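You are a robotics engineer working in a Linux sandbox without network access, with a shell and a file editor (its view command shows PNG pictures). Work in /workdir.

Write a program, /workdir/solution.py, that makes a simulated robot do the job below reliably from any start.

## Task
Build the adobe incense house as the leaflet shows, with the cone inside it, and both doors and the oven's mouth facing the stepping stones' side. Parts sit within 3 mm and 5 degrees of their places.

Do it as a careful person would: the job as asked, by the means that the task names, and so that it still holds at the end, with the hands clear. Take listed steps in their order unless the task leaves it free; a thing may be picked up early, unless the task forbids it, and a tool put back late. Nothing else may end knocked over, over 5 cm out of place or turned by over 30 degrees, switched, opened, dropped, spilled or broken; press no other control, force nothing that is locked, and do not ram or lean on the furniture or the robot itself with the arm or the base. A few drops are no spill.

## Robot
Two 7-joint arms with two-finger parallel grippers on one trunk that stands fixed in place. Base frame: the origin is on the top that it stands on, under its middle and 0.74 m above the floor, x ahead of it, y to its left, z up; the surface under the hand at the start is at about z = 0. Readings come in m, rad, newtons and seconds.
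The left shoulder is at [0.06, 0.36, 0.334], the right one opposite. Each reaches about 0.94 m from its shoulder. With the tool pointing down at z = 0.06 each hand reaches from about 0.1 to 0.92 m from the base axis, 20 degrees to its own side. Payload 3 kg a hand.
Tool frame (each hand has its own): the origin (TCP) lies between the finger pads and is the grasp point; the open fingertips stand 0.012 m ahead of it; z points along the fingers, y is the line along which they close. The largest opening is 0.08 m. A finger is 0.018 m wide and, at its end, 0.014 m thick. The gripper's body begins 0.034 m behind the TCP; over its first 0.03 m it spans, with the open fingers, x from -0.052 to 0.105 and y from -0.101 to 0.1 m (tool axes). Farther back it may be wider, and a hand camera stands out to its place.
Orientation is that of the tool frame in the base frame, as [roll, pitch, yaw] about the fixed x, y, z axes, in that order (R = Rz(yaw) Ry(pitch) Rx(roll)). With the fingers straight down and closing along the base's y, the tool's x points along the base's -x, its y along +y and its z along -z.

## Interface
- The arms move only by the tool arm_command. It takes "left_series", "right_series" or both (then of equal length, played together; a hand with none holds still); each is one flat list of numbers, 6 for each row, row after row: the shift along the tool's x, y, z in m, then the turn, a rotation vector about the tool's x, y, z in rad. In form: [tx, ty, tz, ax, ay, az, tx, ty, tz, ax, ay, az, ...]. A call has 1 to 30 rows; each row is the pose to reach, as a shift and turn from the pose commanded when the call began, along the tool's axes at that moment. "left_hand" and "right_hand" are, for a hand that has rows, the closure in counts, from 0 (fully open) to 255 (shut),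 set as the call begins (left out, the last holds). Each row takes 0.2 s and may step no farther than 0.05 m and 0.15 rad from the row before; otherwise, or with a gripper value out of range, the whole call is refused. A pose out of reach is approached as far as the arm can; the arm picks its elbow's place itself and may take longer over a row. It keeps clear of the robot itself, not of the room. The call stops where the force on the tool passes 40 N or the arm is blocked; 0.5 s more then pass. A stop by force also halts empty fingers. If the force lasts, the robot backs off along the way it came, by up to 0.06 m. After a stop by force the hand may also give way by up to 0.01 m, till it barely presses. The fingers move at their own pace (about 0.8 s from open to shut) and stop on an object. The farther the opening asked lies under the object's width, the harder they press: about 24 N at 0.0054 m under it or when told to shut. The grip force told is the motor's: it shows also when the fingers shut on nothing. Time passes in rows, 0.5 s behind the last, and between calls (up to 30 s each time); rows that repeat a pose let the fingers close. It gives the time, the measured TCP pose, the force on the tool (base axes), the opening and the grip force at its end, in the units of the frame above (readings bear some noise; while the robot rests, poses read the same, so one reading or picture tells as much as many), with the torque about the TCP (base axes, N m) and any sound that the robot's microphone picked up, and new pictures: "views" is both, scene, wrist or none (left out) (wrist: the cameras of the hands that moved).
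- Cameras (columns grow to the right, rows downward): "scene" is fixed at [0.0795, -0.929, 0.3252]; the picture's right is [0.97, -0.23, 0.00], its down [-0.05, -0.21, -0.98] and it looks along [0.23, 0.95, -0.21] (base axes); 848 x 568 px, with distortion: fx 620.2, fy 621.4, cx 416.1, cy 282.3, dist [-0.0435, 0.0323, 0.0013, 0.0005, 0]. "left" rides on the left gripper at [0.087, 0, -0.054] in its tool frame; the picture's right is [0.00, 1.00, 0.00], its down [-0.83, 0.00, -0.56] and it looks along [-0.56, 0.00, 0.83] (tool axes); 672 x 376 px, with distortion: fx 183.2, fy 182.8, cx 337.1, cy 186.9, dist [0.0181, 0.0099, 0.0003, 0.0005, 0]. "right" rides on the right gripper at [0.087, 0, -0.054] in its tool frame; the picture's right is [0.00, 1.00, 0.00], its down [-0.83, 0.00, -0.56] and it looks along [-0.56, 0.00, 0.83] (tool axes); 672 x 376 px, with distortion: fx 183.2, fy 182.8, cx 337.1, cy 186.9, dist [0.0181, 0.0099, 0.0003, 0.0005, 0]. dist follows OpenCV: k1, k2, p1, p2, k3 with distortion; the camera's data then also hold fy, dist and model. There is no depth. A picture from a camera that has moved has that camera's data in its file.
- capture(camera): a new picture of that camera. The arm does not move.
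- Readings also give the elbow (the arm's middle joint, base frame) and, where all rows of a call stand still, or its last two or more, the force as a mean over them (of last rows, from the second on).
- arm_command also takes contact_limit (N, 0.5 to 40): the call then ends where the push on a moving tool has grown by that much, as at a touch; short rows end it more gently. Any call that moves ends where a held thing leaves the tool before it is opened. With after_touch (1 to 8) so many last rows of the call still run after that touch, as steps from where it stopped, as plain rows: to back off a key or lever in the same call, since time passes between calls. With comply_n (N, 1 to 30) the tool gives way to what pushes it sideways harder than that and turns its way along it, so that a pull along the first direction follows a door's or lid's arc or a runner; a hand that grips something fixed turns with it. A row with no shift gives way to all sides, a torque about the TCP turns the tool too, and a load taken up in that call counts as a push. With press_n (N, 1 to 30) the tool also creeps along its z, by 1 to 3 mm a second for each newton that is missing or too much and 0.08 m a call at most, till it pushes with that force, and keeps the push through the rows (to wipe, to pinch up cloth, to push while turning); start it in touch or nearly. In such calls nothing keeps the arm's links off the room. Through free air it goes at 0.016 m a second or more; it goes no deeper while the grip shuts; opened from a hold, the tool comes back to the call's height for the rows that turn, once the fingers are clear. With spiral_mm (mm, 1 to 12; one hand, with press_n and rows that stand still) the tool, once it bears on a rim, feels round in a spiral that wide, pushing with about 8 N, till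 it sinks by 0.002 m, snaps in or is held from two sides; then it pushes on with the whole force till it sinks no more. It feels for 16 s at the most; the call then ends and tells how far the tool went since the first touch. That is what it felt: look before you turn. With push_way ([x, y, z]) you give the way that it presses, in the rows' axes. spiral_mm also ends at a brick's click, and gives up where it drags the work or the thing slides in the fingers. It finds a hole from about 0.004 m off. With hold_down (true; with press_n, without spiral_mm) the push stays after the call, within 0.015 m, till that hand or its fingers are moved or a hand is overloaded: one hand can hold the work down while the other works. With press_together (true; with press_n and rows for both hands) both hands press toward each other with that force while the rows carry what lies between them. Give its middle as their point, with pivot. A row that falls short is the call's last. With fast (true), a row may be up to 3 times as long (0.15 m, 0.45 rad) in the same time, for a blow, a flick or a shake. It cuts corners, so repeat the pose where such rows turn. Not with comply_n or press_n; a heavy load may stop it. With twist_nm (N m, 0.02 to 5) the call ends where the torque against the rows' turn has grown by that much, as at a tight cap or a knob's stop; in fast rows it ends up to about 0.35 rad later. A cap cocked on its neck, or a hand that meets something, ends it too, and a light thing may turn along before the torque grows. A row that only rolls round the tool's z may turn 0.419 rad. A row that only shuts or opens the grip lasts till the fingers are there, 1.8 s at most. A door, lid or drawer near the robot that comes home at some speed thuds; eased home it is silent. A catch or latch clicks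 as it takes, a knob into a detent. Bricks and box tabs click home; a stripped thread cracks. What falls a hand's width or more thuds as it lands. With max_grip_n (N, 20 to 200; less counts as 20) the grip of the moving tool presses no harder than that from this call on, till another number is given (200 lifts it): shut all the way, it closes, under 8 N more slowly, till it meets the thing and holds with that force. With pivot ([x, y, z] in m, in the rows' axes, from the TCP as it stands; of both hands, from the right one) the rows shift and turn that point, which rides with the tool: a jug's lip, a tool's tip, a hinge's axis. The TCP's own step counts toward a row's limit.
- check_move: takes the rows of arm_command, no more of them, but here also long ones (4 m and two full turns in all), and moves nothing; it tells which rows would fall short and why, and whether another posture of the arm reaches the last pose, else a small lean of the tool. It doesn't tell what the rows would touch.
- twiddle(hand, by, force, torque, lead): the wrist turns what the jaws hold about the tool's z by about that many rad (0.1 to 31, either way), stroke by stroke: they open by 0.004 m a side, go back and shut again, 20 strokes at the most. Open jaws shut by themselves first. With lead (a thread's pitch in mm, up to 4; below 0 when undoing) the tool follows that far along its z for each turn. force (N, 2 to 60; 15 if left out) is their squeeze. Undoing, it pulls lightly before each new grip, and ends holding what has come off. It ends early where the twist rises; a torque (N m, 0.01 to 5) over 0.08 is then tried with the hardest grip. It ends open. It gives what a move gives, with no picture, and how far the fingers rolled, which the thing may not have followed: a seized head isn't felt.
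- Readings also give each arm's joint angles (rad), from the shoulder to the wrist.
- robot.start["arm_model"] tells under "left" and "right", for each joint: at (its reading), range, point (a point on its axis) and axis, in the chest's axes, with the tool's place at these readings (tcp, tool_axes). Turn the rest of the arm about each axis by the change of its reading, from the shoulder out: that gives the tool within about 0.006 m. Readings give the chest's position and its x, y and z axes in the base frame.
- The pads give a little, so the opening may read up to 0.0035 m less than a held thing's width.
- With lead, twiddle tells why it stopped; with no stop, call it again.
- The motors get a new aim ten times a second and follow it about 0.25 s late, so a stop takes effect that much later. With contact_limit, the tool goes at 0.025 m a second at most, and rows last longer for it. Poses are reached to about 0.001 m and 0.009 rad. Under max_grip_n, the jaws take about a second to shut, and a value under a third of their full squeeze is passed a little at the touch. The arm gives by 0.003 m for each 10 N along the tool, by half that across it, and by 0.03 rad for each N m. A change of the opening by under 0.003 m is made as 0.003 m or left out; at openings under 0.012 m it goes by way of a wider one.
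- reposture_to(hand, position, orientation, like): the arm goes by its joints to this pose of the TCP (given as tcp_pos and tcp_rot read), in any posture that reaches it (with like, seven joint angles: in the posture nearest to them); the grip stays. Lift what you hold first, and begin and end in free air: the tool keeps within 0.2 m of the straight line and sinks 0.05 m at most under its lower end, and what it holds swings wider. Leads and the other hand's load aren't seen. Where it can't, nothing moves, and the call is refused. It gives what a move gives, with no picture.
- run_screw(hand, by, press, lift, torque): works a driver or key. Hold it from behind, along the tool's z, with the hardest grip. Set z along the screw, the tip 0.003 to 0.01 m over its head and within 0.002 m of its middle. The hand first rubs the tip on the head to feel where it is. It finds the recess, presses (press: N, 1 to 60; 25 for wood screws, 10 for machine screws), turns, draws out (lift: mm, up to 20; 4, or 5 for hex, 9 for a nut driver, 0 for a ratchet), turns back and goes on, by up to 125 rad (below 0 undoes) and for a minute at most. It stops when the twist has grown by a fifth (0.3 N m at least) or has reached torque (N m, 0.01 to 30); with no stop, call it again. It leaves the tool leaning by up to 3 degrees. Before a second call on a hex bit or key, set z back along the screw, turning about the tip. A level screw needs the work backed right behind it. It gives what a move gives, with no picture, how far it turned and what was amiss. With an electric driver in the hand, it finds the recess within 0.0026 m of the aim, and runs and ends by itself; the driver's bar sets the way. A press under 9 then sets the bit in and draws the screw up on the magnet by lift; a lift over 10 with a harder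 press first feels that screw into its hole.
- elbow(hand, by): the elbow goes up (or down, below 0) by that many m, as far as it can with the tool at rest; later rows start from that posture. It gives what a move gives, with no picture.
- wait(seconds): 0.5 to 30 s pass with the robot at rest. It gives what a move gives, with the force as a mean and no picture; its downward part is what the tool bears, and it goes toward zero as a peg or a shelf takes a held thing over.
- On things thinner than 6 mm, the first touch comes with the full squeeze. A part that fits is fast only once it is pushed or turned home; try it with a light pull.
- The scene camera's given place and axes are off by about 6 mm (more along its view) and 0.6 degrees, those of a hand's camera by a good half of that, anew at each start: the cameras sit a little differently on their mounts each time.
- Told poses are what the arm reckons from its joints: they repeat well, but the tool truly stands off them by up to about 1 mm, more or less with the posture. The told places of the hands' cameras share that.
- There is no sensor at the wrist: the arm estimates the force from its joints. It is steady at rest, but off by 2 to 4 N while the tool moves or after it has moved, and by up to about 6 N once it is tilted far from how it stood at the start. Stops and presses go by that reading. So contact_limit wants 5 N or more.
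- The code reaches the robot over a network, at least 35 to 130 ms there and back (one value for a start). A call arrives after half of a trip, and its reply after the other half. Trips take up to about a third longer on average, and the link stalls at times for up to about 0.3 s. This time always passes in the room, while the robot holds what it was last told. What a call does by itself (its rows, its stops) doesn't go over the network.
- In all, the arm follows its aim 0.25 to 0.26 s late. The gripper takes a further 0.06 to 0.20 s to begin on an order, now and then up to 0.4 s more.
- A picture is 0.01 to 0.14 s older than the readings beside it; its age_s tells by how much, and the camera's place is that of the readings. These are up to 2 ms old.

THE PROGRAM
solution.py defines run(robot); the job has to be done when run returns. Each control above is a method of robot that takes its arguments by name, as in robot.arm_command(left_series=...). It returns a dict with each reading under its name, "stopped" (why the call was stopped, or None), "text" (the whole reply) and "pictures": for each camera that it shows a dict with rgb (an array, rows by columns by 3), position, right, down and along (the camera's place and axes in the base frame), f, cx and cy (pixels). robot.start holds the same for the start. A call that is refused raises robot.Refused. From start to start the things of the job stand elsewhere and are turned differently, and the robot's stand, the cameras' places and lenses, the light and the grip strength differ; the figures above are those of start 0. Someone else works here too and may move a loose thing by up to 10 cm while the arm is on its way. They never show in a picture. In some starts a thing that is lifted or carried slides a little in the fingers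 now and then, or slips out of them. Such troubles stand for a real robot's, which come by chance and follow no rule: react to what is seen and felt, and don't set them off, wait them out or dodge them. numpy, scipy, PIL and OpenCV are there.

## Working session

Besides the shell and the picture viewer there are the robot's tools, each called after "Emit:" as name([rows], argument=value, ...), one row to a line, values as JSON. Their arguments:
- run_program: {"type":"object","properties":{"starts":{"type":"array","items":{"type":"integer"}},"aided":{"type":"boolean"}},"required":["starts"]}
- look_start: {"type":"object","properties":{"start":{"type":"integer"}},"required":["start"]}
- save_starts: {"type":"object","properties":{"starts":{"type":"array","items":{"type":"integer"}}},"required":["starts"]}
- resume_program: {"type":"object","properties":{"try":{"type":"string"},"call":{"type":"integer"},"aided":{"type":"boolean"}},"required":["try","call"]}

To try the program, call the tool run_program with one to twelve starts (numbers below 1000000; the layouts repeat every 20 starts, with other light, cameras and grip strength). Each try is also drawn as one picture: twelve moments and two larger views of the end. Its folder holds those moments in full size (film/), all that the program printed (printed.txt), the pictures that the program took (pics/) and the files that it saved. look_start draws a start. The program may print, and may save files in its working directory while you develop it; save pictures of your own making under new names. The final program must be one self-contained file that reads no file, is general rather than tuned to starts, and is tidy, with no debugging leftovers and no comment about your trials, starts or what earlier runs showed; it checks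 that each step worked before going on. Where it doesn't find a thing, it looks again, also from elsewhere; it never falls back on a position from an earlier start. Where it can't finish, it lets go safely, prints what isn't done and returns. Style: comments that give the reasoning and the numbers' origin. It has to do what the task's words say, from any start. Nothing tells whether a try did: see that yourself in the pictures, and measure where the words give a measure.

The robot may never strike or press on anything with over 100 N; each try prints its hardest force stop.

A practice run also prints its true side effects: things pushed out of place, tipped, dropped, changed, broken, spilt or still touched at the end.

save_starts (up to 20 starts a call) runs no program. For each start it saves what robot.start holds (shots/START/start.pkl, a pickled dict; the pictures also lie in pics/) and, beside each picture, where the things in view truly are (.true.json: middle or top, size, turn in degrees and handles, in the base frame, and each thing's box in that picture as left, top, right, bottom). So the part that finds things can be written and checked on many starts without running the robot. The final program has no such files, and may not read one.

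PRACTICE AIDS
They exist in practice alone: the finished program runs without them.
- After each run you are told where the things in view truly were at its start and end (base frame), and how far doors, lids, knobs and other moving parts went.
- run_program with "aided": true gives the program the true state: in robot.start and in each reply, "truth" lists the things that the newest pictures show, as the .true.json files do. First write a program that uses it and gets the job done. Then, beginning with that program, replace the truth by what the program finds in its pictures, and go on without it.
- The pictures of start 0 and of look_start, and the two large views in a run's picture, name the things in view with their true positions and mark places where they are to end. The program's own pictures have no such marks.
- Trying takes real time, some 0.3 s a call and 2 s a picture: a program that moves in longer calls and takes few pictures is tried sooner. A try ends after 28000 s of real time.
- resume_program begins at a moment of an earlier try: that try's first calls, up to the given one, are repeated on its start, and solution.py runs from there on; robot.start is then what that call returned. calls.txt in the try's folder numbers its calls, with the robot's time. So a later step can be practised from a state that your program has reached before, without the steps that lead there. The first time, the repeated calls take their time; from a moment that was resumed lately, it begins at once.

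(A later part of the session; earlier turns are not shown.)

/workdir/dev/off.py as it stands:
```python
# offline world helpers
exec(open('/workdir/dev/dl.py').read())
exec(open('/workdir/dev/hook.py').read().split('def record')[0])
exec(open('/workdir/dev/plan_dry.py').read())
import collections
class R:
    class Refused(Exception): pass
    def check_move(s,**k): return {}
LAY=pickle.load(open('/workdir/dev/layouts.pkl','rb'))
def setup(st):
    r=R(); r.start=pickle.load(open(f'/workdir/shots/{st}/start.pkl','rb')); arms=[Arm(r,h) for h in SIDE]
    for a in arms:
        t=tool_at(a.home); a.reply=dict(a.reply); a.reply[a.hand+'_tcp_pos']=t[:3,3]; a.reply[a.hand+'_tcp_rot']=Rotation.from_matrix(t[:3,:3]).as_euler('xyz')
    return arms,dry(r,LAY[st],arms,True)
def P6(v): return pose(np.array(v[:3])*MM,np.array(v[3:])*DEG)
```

```bash
cd /workdir; wc -l src/*; cat dev/t17.py; cat dev/t83.py; cat dev/t75.py
```

```text
    66 src/a_head.py
   157 src/b_solids.py
   137 src/c_shapes.py
   283 src/d_view.py
   374 src/e_find.py
   204 src/f_arm.py
   501 src/g_plan.py
   428 src/h_world.py
   660 src/i_job.py
  2810 total
exec(open('/workdir/dev/dl.py').read())
exec(open('/workdir/dev/hook.py').read().split('def record')[0])
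exec(open('/workdir/dev/plan_dry.py').read())
class R:
    class Refused(Exception): pass
    def check_move(s,**k): return {}
LAY=pickle.load(open('dev/layouts.pkl','rb'))
for st in map(int,sys.argv[1:]):
    r=R(); r.start=pickle.load(open(f'shots/{st}/start.pkl','rb')); arms=[Arm(r,h) for h in SIDE]
    for a in arms:
        t=tool_at(a.home); a.reply=dict(a.reply); a.reply[a.hand+'_tcp_pos']=t[:3,3]; a.reply[a.hand+'_tcp_rot']=Rotation.from_matrix(t[:3,:3]).as_euler('xyz')
    print('==',st); t0=time.time(); dry(r,LAY[st],arms); print(round(time.time()-t0),'s',flush=True)
# offline: drop parts at random, let the planner stand them up (ideal execution)
exec(open('/workdir/dev/off.py').read())
def rest(kind,up,x,y,yaw):
    if up is None: return flat_pose(x,y,yaw)
    m,a,_=righting(kind,tuple(Y if kind in ROUND+("oven",) and not up[2] else up)); return flat_pose(x,y,yaw)@m.at
for seed in map(int,sys.argv[2:]):
    rng=np.random.default_rng(seed); arms,w=setup(seed%20)
    for s in SEATS[:3]:
        p=w.loose(s.kind)[0]; p.at=w.goal(s); p.base=w.plinth; w.seated[s.name]=p
    rack=next(i for i in w.items if i.name=='rack')
    for p in [q for q in w.parts if q.name in sys.argv[1].split(',') and q not in w.seated.values()]:
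        p.base=None; p.found=False; ob=Obstacles(w.apart_from([]))
        while True:
            c=rack.centre[:2]+rng.normal(0,.08,2); p.at=rest(p.name,Y,*c,rng.uniform(0,6.28))
            if ob.gap([p],table=False)>2*MM and 0.15<c[0]<.48 and c[1]<.45: break
        p.found=True
    print('==',seed,flush=True); n=0; t0=time.time()
    while w.strays('x') and n<16:
        n+=1
        for p in righting_order(arms,w.strays('x'),w):
            goals=spots_aside(arms,p,w); plan=plan_transfer(arms,[p],goals,w)
            if plan: break
        else:
            print('  STUCK',[(p.name,show(p.at)) for p in w.strays('x')]); break
        _,arm,g,way=plan
        t1=time.time(); up=releases(p,g.tool,g.loose)[0][2]; more=[] if up is None else righting_spots(arms,p,up,w); goals+=more
        pl=Placing(goals,Obstacles(w.apart_from([p])),arms); opts=list(pl.options(arm,p,g,g.tool))
        c,at,st=min(opts,key=lambda o:o[0]); q=p.moved(at); ups=[u for us,t,s in RESTS[p.name] for u in us]
        up=max(ups,key=lambda u:(at[:3,:3]@u)[2])
        if up[2]>0.5: p.at=flat_pose(*q.centre[:2],yaw_of(at))
        else:
            a=at[:3,:3]@(X if up[2] else Z); p.at=rest(p.name,up,*q.centre[:2],np.arctan2(a[1],a[0]))
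        p.spots.append(q.centre[:2])
        print('      ->',p.name,up,f'{c:.0f}',show(st),len(more)//4,f'{time.time()-t1:.0f}s',flush=True)
    print('  steps',n,f'{time.time()-t0:.0f}s',flush=True)
# the final build on recorded views: survey, loss, search, free spots, plans, way out
import pickle,glob,time,cv2
exec(open('/workdir/solution.py').read())
V,R,M=pickle.load(open('/workdir/runs/028_start156/rec.pkl','rb')); C=pickle.load(open('/workdir/runs/028_start156/calls.pkl','rb')); caps=[c for c in C if c[0]=='capture']
MM_={}
for h,(a,b) in M.items(): m=Mount.__new__(Mount); m.told,m.error=a,b; MM_[h]=m
def view(n):
    h,r=V[n]; r=dict(r); p=dict(r['pictures'][h]); p['rgb']=cv2.imdecode(p['rgb'],1); r['pictures']={h:p}; return View(r,h,MM_[h])
class Rb:
    class Refused(Exception): pass
    n=0
    start=pickle.load(open('/workdir/shots/16/start.pkl','rb'))
    def check_move(s,**k): s.n+=1; return {'left hand would fall short':''} if s.n==1 else {}
b=Builder(Rb()); w=b.world; t0=time.time(); w.update([view(n) for n in range(18)]); print(w.all_found(),time.time()-t0)
print([x.round(3).tolist() for x in b.way_out(b.arms[0])])
k=max(k for k,x in enumerate(R) if caps[x[1]][1]<750); T=list(R[k][2])
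for it in w.items:
    m=[t for t in T if t[0]==it.name]
    if m: it.at=m[0][1].copy(); T=[t for t in T if t is not m[0]]; it.base=next((x for x in w.items if x.name==m[0][2]),None)
c=[p for p in w.parts if p.name=='cactus'][0]; w.lose(c); n0=min(n for n,x in enumerate(caps) if x[1]>=753)
w.update([view(n) for n in range(n0,n0+12)]); print(c.found,c.centre,[p.round(3) for p in itertools.islice(w.likely_places(),3)],time.time()-t0)
c.at=pose((0.42,0.02,0.012),(np.pi/2,0,0)); print([(round(g[0],1),g[1][:2,3].round(2).tolist()) for g in w.free_spots(c)[::12]])
```

```bash
cd /workdir; cat src/i_job.py
```

```text
# ----------------------------------------------------------------------------
# The job
# ----------------------------------------------------------------------------

# Stances (x, y, z, heading, pitch; m and degrees) from which the left hand's camera covers its half of
# the work area, mirrored for the right. The second round sees it from other sides.
SURVEYS = [[(0.42, 0.47, 0.27, 0, -15), (0.45, 0.28, 0.27, 0, -25), (0.45, 0.09, 0.27, 0, -25),
            (0.27, 0.06, 0.2, 0, -30), (0.29, 0.2, 0.2, -20, -30), (0.36, 0.33, 0.2, -80, -10)],
           [(0.38, 0.42, 0.22, 40, -15), (0.36, 0.22, 0.22, 60, -15), (0.36, 0.02, 0.2, -30, -25),
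            (0.3, 0.0, 0.2, -160, -5), (0.34, 0.2, 0.2, -140, -5), (0.38, 0.4, 0.22, -120, -5)]]
# A hand camera's mount is off by some millimetres and about half a degree.
MOUNT_SPREAD = np.r_[[5 * MM] * 3, [0.5 * DEG] * 3]
# Tries at a seat: twice where it is seen, then a play's width aside (mm along and across the hand's heading).
NUDGES = [(0, 0), (0, 0), (-0.8, 0), (0.8, 0), (0, 0.8), (0, -0.8), (-1.6, 0), (1.6, 0)]
# Places for a camera (degrees off the side wanted, distance, height): near and low for a part's front,
# higher where it is not known what lies about.
FRONT_EYES = [(off, *place) for off in (0, -20, 20, -40, 40, -60, 60)
              for place in ((0.09, 0.085), (0.1, 0.11), (0.12, 0.14), (0.13, 0.18))]
ROUND_EYES = [(off, *place) for off in (0, -20, 20) for place in ((0.11, 0.15), (0.07, 0.185), (0.11, 0.185), (0.16, 0.21))]
# Seconds; the job takes about 2000 if nothing goes wrong.
TIME_LIMIT = 4800


class Load:
    """A part in a hand.

    Its pose there is known best from where it stood. The hand's camera cannot tell distance
    to better than a millimetre, so its pictures serve only to follow a change."""

    def __init__(self, part, arm, grasp, at, view, others):
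        self.part, self.arm, self.grasp = part, arm, grasp
        self.at = self.seen = at  # In the tool's frame: where it is, and where pictures make it seem to be.
        self.in_sight = True  # The latest picture did not refute that.
        # It swivels about the middle of what the pads cover.
        pad = np.mgrid[-9:10, :1, -6:11].reshape(3, -1).T * MM
        covered = part.shape.distance(apply(inverse(at), pad + (0, grasp.width / 2 - 1.5 * MM, 0))) < 0
        self.pinch = pose(pad[covered].mean(0) if covered.any() else (0, 0, 0))
        self.seen, self.first_support = self.fitted(view, others, (1 * MM, 0.3 * MM, 1 * MM), 0.5 * DEG)
        print("     held", f"{self.first_support:.2f}", show(self.seen @ inverse(self.at)))  # DEV
        if self.first_support < 0.5:
            raise Trouble(f"the {part.name} does not lie in the hand as it should")

    def stance_for(self, goal):
        return stance_of(goal @ inverse(self.at), self.arm.stance[3])

    def fitted(self, view, others, shifts, spin, drop=0.0, swivel=0.0):
        """The pose in the tool's frame that fits the view, from a start that much lower and turned, and its support.

        It may shift ahead, between the pads and downward, and spin between them."""
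        frame = view.tool @ self.pinch @ pose(turn=Y * stance_of(view.tool, 0)[4])
        trial = self.part.moved(frame @ pose(Z * drop, Y * swivel) @ inverse(frame) @ view.tool @ self.seen)
        fit([view], [freedom := Freedom([trial], frame @ pose(Z * drop), shifts, Y * spin)], others)
        # A scrap of outline fits anywhere.
        return inverse(view.tool) @ trial.at, freedom.support * min(freedom.seen / 25, 1)

    def track(self, view, others):
        """Follow the part if it has swivelled or slid; gives the change, in the tool's frame.

        Against another background an outline seems to move by up to a pixel, and some of it fades. So a
        change has to be clearly better borne out, and a mixed one is tried only where no simple one will do."""
        seen, (points, support) = self.seen, borne_out([view], self.part.moved(view.tool @ self.seen), others)
        tried = [support]  # DEV
        drops, swivels = np.array([0, 5, 10, 16]) * MM, np.array([0, -15, 15]) * DEG
        simple = [(Z * 3 * MM, 0, drop, 0) for drop in drops] + [((0, 0, 0), 6 * DEG, 0, swivel) for swivel in swivels]
        mixed = [((2 * MM, 0.3 * MM, 3 * MM), 6 * DEG, *start) for start in itertools.product(drops, swivels)]
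        for share, motions in ((0.85, simple), (0.7, mixed)):
            if support < share * self.first_support:
                trial, own = max((self.fitted(view, others, *motion) for motion in motions), key=lambda result: result[1])
                tried.append(own)  # DEV
                if own > support + 0.25:
                    seen, support = trial, own
        change = seen @ inverse(self.seen)
        print(f"     track #{view.number} {support:.2f}", *[f"{x:.2f}" for x in tried[:5]], "" if seen is self.seen else "MOVED " + show(change))  # DEV
        self.in_sight = support > 0.5 or points < 20
        if self.in_sight:
            self.at, self.seen = change @ self.at, seen
        self.part.at = view.tool @ self.at
        return change


class Builder:
    def __init__(self, robot):
        self.arms = [Arm(robot, hand) for hand in SIDE]
        self.world = World()
        self.load = None
        self.along_fingers = False  # How the hand that is down has to come back up.
        self.refits = dict.fromkeys(SEATS, 0)  # How often a part was found to sit badly.

    # ---- Getting an overview

    def park_at_start(self):
        """Up and away from the leaflets, then aside; the arm that is already farther aside goes first."""
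        for arm in sorted(self.arms, key=lambda arm: -arm.side * arm.stance[1]):
            up = raised(arm.stance, arm.home[2])
            arm.go(up, stance(0.45, *up[1:]), arm.home)
            arm.settle_home()

    def load_of(self, arm):
        return self.load if self.load and self.load.arm is arm else None

    def find_way(self, arm, end, onward=()):
        """A route that is clear of all things and that the arm can follow, and go on from; or None."""
        load = self.load_of(arm)
        obstacles = Obstacles(self.world.apart_from([load.part] if load else []))
        routes = obstacles.routes(arm.stance, end, arm.opening, load and load.part.moved(load.at))
        return next((way for way in itertools.islice(routes, 4) if arm.can_follow(way + list(onward))), None)

    def go_home(self, arm):
        way = self.find_way(arm, arm.home)
        if not way:
            # From above the leaflets the joints can take their own way.
            way = [raised(arm.stance, 0.14), in_corridor(raised(arm.stance, 0.2), 0.36)]
            way.append(raised(way[-1], arm.home[2]))
        arm.go(*way)
        arm.settle_home()

    def sweep(self, arm, stops):
        views = []
        for x, y, z, heading, pitch in stops:
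            arm.go(stance(x, y * arm.side, z, heading * arm.side * DEG, pitch * DEG))
            views.append(arm.look())
        return views

    def calibrate(self, arm, views):
        """Find the plinth, and by three close views of it the camera's true mount; gives those views."""
        _, rough = propose([Overview(view) for view in views], [make("plinth", np.eye(4))], [],
                           WORK_AREA, np.arange(0, 360, 6) * DEG, 1)[0]

        def solve(some_views, at):
            freedom = Freedom([make("plinth", at)], at, (15 * MM, 15 * MM, 0.15 * MM), (0.15 * DEG, 0.15 * DEG, 6 * DEG))
            fit(some_views, [freedom], reaches=(12, 8, 6, 4, 3, 2, 2), mount_spread=MOUNT_SPREAD)
            return freedom.support, freedom.things[0].at, arm.mount.error

        guesses = []
        for at in (rough, rough @ flat_pose(0, 0, np.pi)):
            arm.mount.error = np.eye(4)
            guesses.append(solve(nearest_views(views, [make("plinth", at)], [], 4) or views, at))
        support, at, arm.mount.error = max(guesses, key=lambda guess: guess[0])
        if support < 0.75:
            return None
        # Over the plinth's middle the hand is clear of all else, if the plinth is well away from the leaflets.
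        x, y = np.clip(at[0, 3], 0.19, 0.32), at[1, 3] * arm.side
        arm.go(stance(x, at[1, 3], 0.18, 40 * DEG * arm.side))
        close = self.sweep(arm, [(x, y, 0.1, heading, 0) for heading in (40, -50, -140)])
        arm.go(raised(arm.stance, 0.2))
        support = solve(close, at)[0]
        print("  calibrated", arm.hand, f"{support:.2f}", show(arm.mount.error))  # DEV
        return close if support > 0.85 else None

    def first_survey(self):
        views = []
        for arm in self.arms:
            for attempt in range(4):
                own = self.sweep(arm, SURVEYS[attempt // 2])
                close = self.calibrate(arm, own)
                arm.go(stance(0.42, 0.3 * arm.side, 0.3), arm.home)
                arm.settle_home()
                if close:
                    views += own + close
                    break
            else:
                raise Trouble("the plinth was not found")
        self.world.update(views)
        self.world.note_survey()

    def survey(self):
        """Look over the whole table again, from a second side too if something is missing; tells whether all is found."""
        for stops in SURVEYS:
            views = []
            for arm in self.arms:
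                if not self.load_of(arm):
                    views += self.sweep(arm, stops)
                    self.go_home(arm)
            self.world.update(views, self.load and self.load.part)
            self.find_strays()
            self.world.note_survey()
            if self.world.all_found():
                return True
        return False

    def look_round(self, point, eyes=ROUND_EYES, floor=0.127):
        """Views of a place from up to six sides. The floor keeps the fingertips above a long wall that stands on end."""
        views, sides = [], list(np.arange(6) * 60 * DEG)
        for arm in sorted(self.arms, key=lambda arm: -arm.side * point[1]):
            if len(views) < 4 and not self.load_of(arm):
                arm.grip(FULL_OPENING)
                facing = arm.easiest_heading(point) + np.pi
                for side in sorted(sides, key=lambda side: arm.side * wrap(side - facing)):
                    plan = plan_look([arm], point, side, eyes, floor, self.world)
                    if plan:
                        arm.go(*plan[1])
                        views.append(arm.look())
                        sides.remove(side)
                self.go_home(arm)
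        return views

    def find_strays(self):
        """Look closely wherever a part is in doubt, or a missing one may lie."""
        visited = []
        for _ in range(6):
            place = next((place for place in self.world.likely_places()
                          if all(np.linalg.norm((place - other)[:2]) > 0.05 for other in visited)), None)
            if place is None:
                return
            visited.append(place)
            self.world.identify(self.look_round(place), place, self.load and self.load.part)

    def learn_heading(self, part):
        """Look at the part from the side where its front should be, till that is certain; tells whether it is."""
        # The oven's mouth is its only mark, and has to be seen from close by to be measured.
        sure = part.heading_known or (self.world.judge_heading(part) and part.name != "oven")
        sides = []
        while not sure:
            front = yaw_of(part.at) - np.pi / 2
            untried = [side for side in front + np.array([0, 120, -120, 60, -60, 180]) * DEG
                       if all(abs(wrap(side - other)) > 35 * DEG for other in sides)]
            if not untried:
                return False
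            sides.append(untried[0])
            plan = plan_look(self.arms, part.centre, untried[0], FRONT_EYES, 0, self.world, self.world.apart_from([part]))
            if plan:
                arm, way = plan
                arm.grip(FULL_OPENING)
                arm.go(*way[:-1])
                view = arm.look()
                self.world.measure([view], part, False)
                self.world.check_surroundings(view, part)
                if arm.feel(way[-1], 5 * MM):
                    raise Trouble(f"the hand met something beside the {part.name}")
                part.views.append(arm.look())
                self.world.measure(part.views[-1:], part, False)
                sure = self.world.judge_heading(part)
                if sure and part.name == "oven":
                    toward_eye = apply(inverse(part.at), part.views[-1].eye)
                    sure = abs(np.arctan2(toward_eye[0], -toward_eye[1])) < 65 * DEG
                    self.world.measure(part.views[-1:], part)
                arm.go(way[-2])
                self.go_home(arm)
        part.heading_known = True
        return True

    # ---- Taking a part

    def blockers(self, part):
        """What has to go before a hand can get at a part: loose things, nearest first, then the house from its top."""
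        def holds_without(groups):
            return len(pick_options(self.arms, part, Obstacles(world.apart_from(sum(groups, [part])))))

        def away(other):
            return np.linalg.norm(other.centre - part.centre)

        world, built = self.world, self.world.built_from(SEATS[0])
        near = [other for other in world.parts if other.found and other not in built and 0 < away(other) < 0.2]
        gone, enough = [[other] for other in sorted(near, key=away)] + [built], 2 * holds_without([]) + 1
        if holds_without(gone) >= enough:
            for group in gone[::-1]:
                fewer = [other for other in gone if other is not group]
                gone = fewer if holds_without(fewer) >= enough else gone
            yield from (group[-1] for group in gone)

    def move_aside(self, part):
        """Take a part and set it on open table, more upright if it has fallen; tells whether it could."""
        plan = plan_transfer(self.arms, [part], spots_aside(self.arms, part, self.world), self.world)
        if plan:
            self.take(*plan)
            self.set_aside()
        return bool(plan)

    def slide_out(self, part):
        """Push a part along the table to where there is more room round it; tells whether it could."""
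        plan = part not in self.world.seated.values() and plan_push(self.arms, part, self.world)
        if plan:
            arm, way, stroke = plan
            arm.go(*way[:-1])
            arm.grip(0)
            part.in_doubt = True
            self.world.measure([arm.look()], part)
            if arm.feel(way[-1], 5 * MM):
                raise Trouble(f"the hand met something beside the {part.name}")
            arm.feel(way[-1] + stroke, 5 * MM)
            self.world.release(part)
            part.at = pose(arm.stance[:3] - way[-1][:3]) @ part.at
            back = arm.stance - 3 * MM * unit(stroke)
            arm.go(back, raised(back, 0.11), step=8 * MM)
            self.go_home(arm)
< truncated lines 288-372 >
....go(grasp.lifted_clear(arm.stance, part.moved(load.at)), step=20 * MM)
        self.along_fingers = False

    # ---- Setting a part down

    def carry(self, goals):
        """Bring the load over the easiest of some goals; gives its pose there, or None if none is in reach."""
        load, arm = self.load, self.load.arm
        placing = Placing(goals, Obstacles(self.world.apart_from([load.part])), self.arms)
        options = list(placing.options(arm, load.part, load.grasp, inverse(load.at)))
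        attempts = Attempts([cost + abs(place[3] - arm.stance[3]) / np.pi for cost, _, place in options], 12)
        for attempt in attempts:
            _, goal, place = options[attempt]
            way = self.find_way(arm, over_place(load.part.moved(load.at), place, self.world), [place])
            if way:
                arm.go(*way)
                return goal
            attempts.shun([arm] * len(options), [option[2] for option in options])
        return None

    def line_up(self, seat=None):
        """Measure how the load lies in the hand, and where its seat is; gives the view and the load's change."""
        load, world = self.load, self.world
        view = load.arm.look()
        change = load.track(view, world.apart_from([load.part]))
        if seat and not load.in_sight:
            raise Trouble(f"the {load.part.name} does not lie in the hand as it should")
        if seat and load.part.at[2, 3] > world.goal(seat)[2, 3] + seat.depth:
            world.measure_house(view)
            world.measure_guides(view, seat)
        elif seat:
            # Lower down, little of the plinth is in view, and the load may be pushing the guides aside.
            record("low", view, world, [])  # DEV
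            world.check_house(view, world.guides(seat))
        return view, change

    def bring_over(self, seat):
        """Carry the load over its seat; gives the turn with which it goes in, or None if it cannot be set in from this hold."""
        for _ in range(3):
            goal = self.carry(self.world.goals(seat))
            if goal is None:
                break
            turn = inverse(self.world.goal(seat)) @ goal
            if np.allclose(self.line_up(seat)[1], np.eye(4)):
                return turn
        return None

    def seat_load(self, seat, turn):
        """Lower the load into its seat, and where it catches on the rim, raise it and try a little aside."""
        load, arm, world = self.load, self.load.arm, self.world

        def over_seat(height, with_guides=True):
            aside = apply(flat_pose(0, 0, arm.stance[3]), (*nudge, 0)) * MM + world.plinth.at[:3, 1] * give_way
            goal = world.goal(seat) if with_guides else world.plinth.at @ seat.at
            return load.stance_for(pose(aside + (0, 0, height)) @ goal @ turn)

        # A short wall goes down between the long ones, which topple if they are pushed 2 mm at the foot.
        # Higher up they only lean, so it stops twice to see that, and gives way.
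        between_walls = seat.kind == "short wall"
        stops, nudges = ([30 * MM, 10 * MM], NUDGES[1:6]) if between_walls else ([], NUDGES[1:])
        nudge, give_way, upright, caught = NUDGES[0], 0.0, None, False
        height = seat.depth + 4 * MM
        arm.go(raised(over_seat(height), arm.stance[2]))
        if arm.feel(over_seat(height), 5 * MM):
            raise Trouble(f"the {seat.name} met something above its place")
        while nudges or not caught:
            view, change = self.line_up(seat)
            if caught:
                # The rim has tipped up the side that caught on it, if the part has swivelled at all.
                side = np.sign(change[0, 2]) * (abs(change[0, 2]) > 1.5 * DEG)
                nudge = nudges.pop(np.argmin([rank - 4 * side * along for rank, (along, _) in enumerate(nudges)]))
            if between_walls:
                spread = world.wall_spread(view)
                upright = spread if upright is None else upright
                lean = spread - upright
                print("     lean", lean * 1000)  # DEV
                # Two walls that seem to lean the same way show only the camera's error.
                pushed = min(lean.max(), lean.sum())
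                if pushed > 1 * MM:
                    give_way += (1, -1)[lean.argmax()] * (pushed * (height + 2 * MM) / (60 * MM) + 0.4 * MM)
                    give_way = np.clip(give_way, -1.5 * MM, 1.5 * MM)
            arm.trim(over_seat(height))
            aim = next((stop for stop in stops if stop < height - 5 * MM), -1.5 * MM)
            arm.feel(over_seat(aim), 2.5 * MM if aim > 0 else 1 * MM)
            left = arm.stance[2] - over_seat(0)[2]
            print(f"   lowered {seat.name}: {left / MM:.1f} mm left", nudge, f"{give_way / MM:.1f}")  # DEV
            # On its seat's rim a part stands 6 mm high at least; after a slide in the fingers its height may be 3 mm off.
            if left < (3.8 * MM if between_walls else min(0.63 * seat.depth, 6 * MM)):
                if seat.kind in ("beam", "roof", "room", "chimney"):
                    # The hand drifts by a millimetre as it touches down, and the play of part on part adds up to over 3 mm.
                    # So these are eased up and shifted to their true places; the room and the chimney take the roof along.
                    arm.go(arm.stance + 2.5 * MM * RISE)
                    arm.trim(over_seat(left + 0.7 * MM, with_guides=False))
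                return
            caught = left > aim + 3 * MM
            height = left + 3 * MM if caught else aim
            if caught:
                arm.go(over_seat(height), step=2 * MM)
        raise Trouble(f"the {seat.name} does not go in")

    def let_go(self, at, base, lift):
        """Open the fingers, which lets the part settle to the pose `at`, and rise."""
        load, arm, part = self.load, self.load.arm, self.load.part
        part.at, part.level, part.base, part.lift = at, at[2, 3], base, lift
        arm.grip(load.grasp.loose)
        self.load = None
        arm.go(raised(arm.stance, arm.stance[2] + 40 * MM, load.grasp.turning), step=5 * MM)

    def set_aside(self):
        """Set the load on open table, to be taken anew."""
        load, arm, part, world = self.load, self.load.arm, self.load.part, self.world
        goals = spots_aside(self.arms, part, world)
        for _, _, up in releases(part, inverse(load.at), load.grasp.loose)[:1] if load.grasp.turning else []:
            goals += [] if up is None else righting_spots(self.arms, part, up, world)
        goal = self.carry(goals)
        if goal is None:
            raise Trouble(f"there is no free spot for the {part.name}")
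        view = self.line_up()[0]
        world.check_surroundings(view, part)
        spot = apply(goal, part.shape.centre)[:2]
        if not world.is_bare([view], part, spot, if_hidden=True):
            world.taken_spots.append(spot)
            raise Trouble(f"something is on the spot meant for the {part.name}")
        arm.feel(load.stance_for(lifted(goal, 12 * MM)), 5 * MM)
        self.line_up()
        # A part that has slid in the fingers unseen touches down early.
        arm.feel(load.stance_for(lifted(goal, -3 * MM)), 1 * MM)
        if arm.stance[2] - load.stance_for(goal)[2] > (12 * MM if load.in_sight else part.shape.radius):
            raise Trouble(f"the {part.name} met something above the table")
        held = arm.tool @ load.at
        part.spots.append(spot)
        if load.grasp.turning or not load.in_sight or tilt_of(held) > 5 * DEG:
            self.let_go(held, None, FREE_LIFT)
            part.in_doubt = True
        else:
            self.let_go(flat_pose(*held[:2, 3], yaw_of(held)), None, FREE_LIFT)
            part.heading_known &= part.name != "oven"
            part.views = [arm.look()]
            world.measure(part.views, part, part.name not in SEEM_ROUND)
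        self.go_home(arm)
        if part.in_doubt:
            self.find_strays()

    def measure_seated(self, arm, part):
        world, view = self.world, arm.look()
        world.measure_house(view, [part])
        if part.name == "beam":
            # Only from the side do both its ends show. Two views may disagree by a millimetre, hence the wide lead.
            fit_lengthwise([view] + self.side_views(arm, part), part, world.apart_from([part]), 6)
        # A part that went all the way down lies within its seat's play, which is large only along a beam.
        shifts = np.array([2 if part.name == "beam" else 0.7, 0.7, 0.3]) * MM
        turns = np.array([1, 1, 0 if part.name in SEEM_ROUND else 2]) * DEG
        freedom = refit([view], [part], world.apart_from([part]), part.at @ pose(part.shape.centre), shifts, turns)
        record("seated", view, world, [freedom])  # DEV
        if freedom.support < 0.5:
            part.in_doubt = True
            raise Trouble(f"the {part.name} is not seen in its place")

    def measure_twist(self, part):
        """A part that seems round to the hand's camera may have twisted in the fingers unseen: look at its front."""
        before, part.heading_known = part.at, False
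        twist = yaw_of(part.at @ inverse(before)) if self.learn_heading(part) else 0
        # The position is known better from before, when it was measured in one picture with the plinth.
        part.at, part.heading_known = before @ flat_pose(0, 0, twist), True

    def check_seat(self, arm, seat, part):
        """Take the part as seated if it is seen to be; otherwise it stays loose, to be set in anew."""
        world = self.world
        self.measure_seated(arm, part)
        self.go_home(arm)
        if part.name in SEEM_ROUND and part.name in LOOK_ALIKE_WAYS:
            self.measure_twist(part)
        print(f"   seated {seat.name}: {world.misfit(seat, part):.2f}", show(inverse(world.plinth.at @ seat.at) @ part.at))  # DEV
        # The first tries leave a margin for the measurement's error.
        if world.misfit(seat, part) < (0.75 if self.refits[seat] < 2 else 1):
            world.seated[seat.name] = part
        else:
            self.refits[seat] += 1
            print(f"The {seat.name} sits too far off its place; setting it in anew.")

    # ---- The leaflet's steps

    def advance(self, seat):
        """Take a part and set it in the seat, or else aside."""
        if self.load:
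            return self.set_aside()
        self.fetch(seat)
        if not self.load:
            return
        turn = self.bring_over(seat)
        if turn is None:
            return self.set_aside()
        load, arm, part = self.load, self.load.arm, self.load.part
        self.seat_load(seat, turn)
        held = arm.tool @ load.at
        self.let_go(flat_pose(*held[:2, 3], yaw_of(held), self.world.goal(seat)[2, 3]), self.world.plinth, seat.depth + 5 * MM)
        self.check_seat(arm, seat, part)
        if not self.world.open_seats():
            # A last look over the whole; whatever has left its seat is set in again.
            self.survey()

    def way_out(self, arm):
        """Up from among the things. An arm that is folded too tightly for that moves away from its shoulder as well."""
        def clearance(way):
            return min(5 * MM, *(obstacles.hand_gap(at, arm.opening) for at in steps_along(arm.stance, way, 0.02, 1)))

        low, obstacles = arm.stance + FREE_LIFT * RISE, Obstacles(self.world.apart_from([]), ())
        way = [low, raised(low, max(0.11, low[2] + 0.02), self.along_fingers)]
        outward = np.r_[unit(low[:2] - SHOULDER[arm.hand]), 0]
        others = [[at + stance(*apply(flat_pose(0, 0, turn * DEG), outward * length)) for at in way]
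                  for length in (0.015, 0.03, 0.06) for turn in (0, -50, 50)]
        return way if arm.can_follow(way) else next(filter(arm.can_follow, sorted(others, key=clearance, reverse=True)), way)

    def withdraw(self, arm):
        """Back out of wherever the hand is. An empty one goes on home."""
        load = self.load_of(arm)
        if load and arm.opening < load.grasp.width - 4.5 * MM:
            print(f"The {load.part.name} has slipped out of the fingers.")
            load.part.at = arm.tool @ load.at
            self.world.lose(load.part)
            self.load = load = None
        if not arm.at_home:
            if not load and arm.reply[arm.hand + "_grip_force"] > 5:
                arm.grip(min(arm.opening + 8 * MM, FULL_OPENING))
            if arm.stance[2] < 0.17:
                arm.go(*self.way_out(arm), step=8 * MM)
            self.along_fingers = False
            if not load:
                self.go_home(arm)

    def recover(self, first_try):
        """Back out, put the load down and look over everything anew; tells whether all is found.

        Where it is unsure what lies about, the load waits in the hand."""
        for arm in self.arms:
            self.withdraw(arm)
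        if self.load and first_try and not self.world.plinth.in_doubt:
            self.set_aside()
        if self.load:
            self.go_home(self.load.arm)
            self.load.part.at = self.load.arm.tool @ self.load.at
        return self.survey()

    def build(self):
        self.park_at_start()
        self.first_survey()
        # A heap of four fallen walls takes a dozen moves to sort out; a mishap counts threefold, a vain search more.
        patience, troubles = dict.fromkeys(SEATS, 48), int(not self.world.all_found())
        while self.world.open_seats():
            seat = self.world.open_seats()[0]
            patience[seat] -= 1
            if patience[seat] < 0 or max(arm.reply["time_s"] for arm in self.arms) > TIME_LIMIT:
                raise Trouble(f"too many tries, the last ones at the {seat.name}")
            print("==", seat.name, max(arm.reply["time_s"] for arm in self.arms))  # DEV
            try:
                if not troubles:
                    self.advance(seat)
                elif not self.recover(troubles == 1):
                    patience[seat] -= 8
                troubles = 0
            except Trouble as trouble:
                print(f"Looking again: {trouble}.")
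                patience[seat] -= 2
                troubles += 1
                for arm in self.arms:
                    arm.setbacks += [] if arm.at_home else [arm.stance]

    def leave(self):
        """Put down what is still held, and take the hands away."""
        for _ in range(4):
            try:
                for arm in self.arms:
                    self.withdraw(arm)
                if self.load:
                    self.set_aside()
                return
            except Trouble as trouble:
                print(f"While clearing away: {trouble}.")


def run(robot):
    builder = Builder(robot)
    try:
        builder.build()
    except Trouble as trouble:
        print(f"Giving up: {trouble}.")
    builder.leave()
    missing = [seat.name for seat in builder.world.open_seats()]
    print("Not done: " + ", ".join(missing) + "." if missing else "The house is built.")
```

```bash
cd /workdir; sed -n 280,378p src/i_job.py
```

```text
            if arm.feel(way[-1], 5 * MM):
                raise Trouble(f"the hand met something beside the {part.name}")
            arm.feel(way[-1] + stroke, 5 * MM)
            self.world.release(part)
            part.at = pose(arm.stance[:3] - way[-1][:3]) @ part.at
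            back = arm.stance - 3 * MM * unit(stroke)
            arm.go(back, raised(back, 0.11), step=8 * MM)
            self.go_home(arm)
            self.find_strays()
        return bool(plan)

    def make_way(self, parts):
        """Get one of these parts into the open, or else take away what hems one in; tells whether it could."""
        return (any(map(self.move_aside, parts)) or any(map(self.slide_out, parts))
                or any(self.move_aside(other) for part in parts for other in self.blockers(part)))

    def fetch(self, seat):
        """Take the seat's part in a hold that serves there, or else do one step toward that.

        Parts that have fallen are stood up before all else. Where a part has left its seat, those of later steps come off."""
        world = self.world
        if not world.plinth.found:
            raise Trouble("the plinth was not found")
        if self.make_way(righting_order(self.arms, world.strays(seat.kind), world)):
            return
        if not world.loose(seat.kind):
            raise Trouble(f"the {seat.kind} was not found")
        if self.make_way(world.built_from(seat)[-1:]):
            return
        parts = [part for part in world.loose(seat.kind) if part.upright]
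        # Something unseen bars the holds that serve at the seat; any other hold may get the part out.
        if self.make_way([part for part in parts if part.bumps > 1]):
            return
        plan = parts and all(map(self.learn_heading, parts)) and plan_transfer(self.arms, parts, world.goals(seat), world, True)
        if plan:
            self.take(*plan)
        elif parts and world.misfit(seat, parts[0]) < 1:
            # It is not worth taking the house apart for a margin.
            world.seated[seat.name] = parts[0]
        elif not self.make_way(parts):
            raise Trouble(f"no arm can take the {seat.kind} where it is")

    def side_views(self, arm, part):
        """A view from about a quarter turn aside, where there is room: it tells the distance that a first view cannot."""
        here, obstacles = arm.stance, Obstacles(self.world.apart_from([]))
        options = [stance(*part.centre[:2], here[2], here[3] + turn * DEG, pitch * DEG)
                   for turn in (80, -80, 55, -55) for pitch in (0, -15)]
        for at in sorted(options, key=lambda at: arm.strain(at) - abs(at[3] - here[3]) / (10 * DEG)):
            if (arm.strain(at) < np.inf and arm.can_follow([at, here])
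                    and all(obstacles.hand_gap(step, arm.opening) > 12 * MM for step in steps_along(here, [at], 0.02, 0.15))):
                arm.go(at)
                view = arm.look()
                arm.go(here)
                return [view]
        return []

    def take(self, part, arm, grasp, way):
        def target():
            return stance_of(part.at @ grasp.tool, arm.stance[3])

        world, with_heading = self.world, grasp.turning or part.name not in SEEM_ROUND
        arm.grip(grasp.wide)
        arm.go(*way)
        views = [arm.look()]
        world.measure(views, part, with_heading)
        world.check_surroundings(views[0], part)
        views += self.side_views(arm, part)
        world.measure(views, part, with_heading)
        hover, lift = grasp.hover(target()), target() + part.lift * RISE
        if not arm.can_follow([hover, target(), lift, grasp.lifted_clear(lift, part.moved(inverse(grasp.tool)))]):
            raise Trouble(f"the {part.name} is out of the {arm.hand} arm's reach")
        self.along_fingers = grasp.along_fingers
        arm.go(hover)
        if arm.feel(target(), 5 * MM):
            part.bumps += 1
            arm.setbacks.append(target())
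            raise Trouble(f"the hand met something on its way down to the {part.name}")
        world.measure(views + [arm.look()], part, with_heading)
        arm.trim(target())
        # Closing centres the part between the pads; the rest of the offset stays.
        off = (inverse(arm.tool) @ part.at @ grasp.tool)[:3, 3] * (1, 0, 1)
        arm.grip(0)
        print("   grip", part.name, arm.opening, arm.reply[arm.hand + "_grip_force"], arm.reply[arm.hand + "_wrist_force"])  # DEV
        part.in_doubt = True
        # The pads give by up to 3.5 mm.
        if not -4.5 * MM < arm.opening - grasp.width < 2 * MM:
            raise Trouble(f"the fingers closed to {arm.opening / MM:.1f} mm on the {part.name}")
        self.load = load = Load(part, arm, grasp, pose(off) @ inverse(grasp.tool), arm.look(), world.apart_from([part]))
        world.release(part)
        part.views, part.in_doubt = [], False
        self.along_fingers &= not grasp.turning
        arm.go(arm.stance + part.lift * RISE, step=4 * MM)
        arm.go(grasp.lifted_clear(arm.stance, part.moved(load.at)), step=20 * MM)
        self.along_fingers = False

    # ---- Setting a part down

    def carry(self, goals):
        """Bring the load over the easiest of some goals; gives its pose there, or None if none is in reach."""
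```

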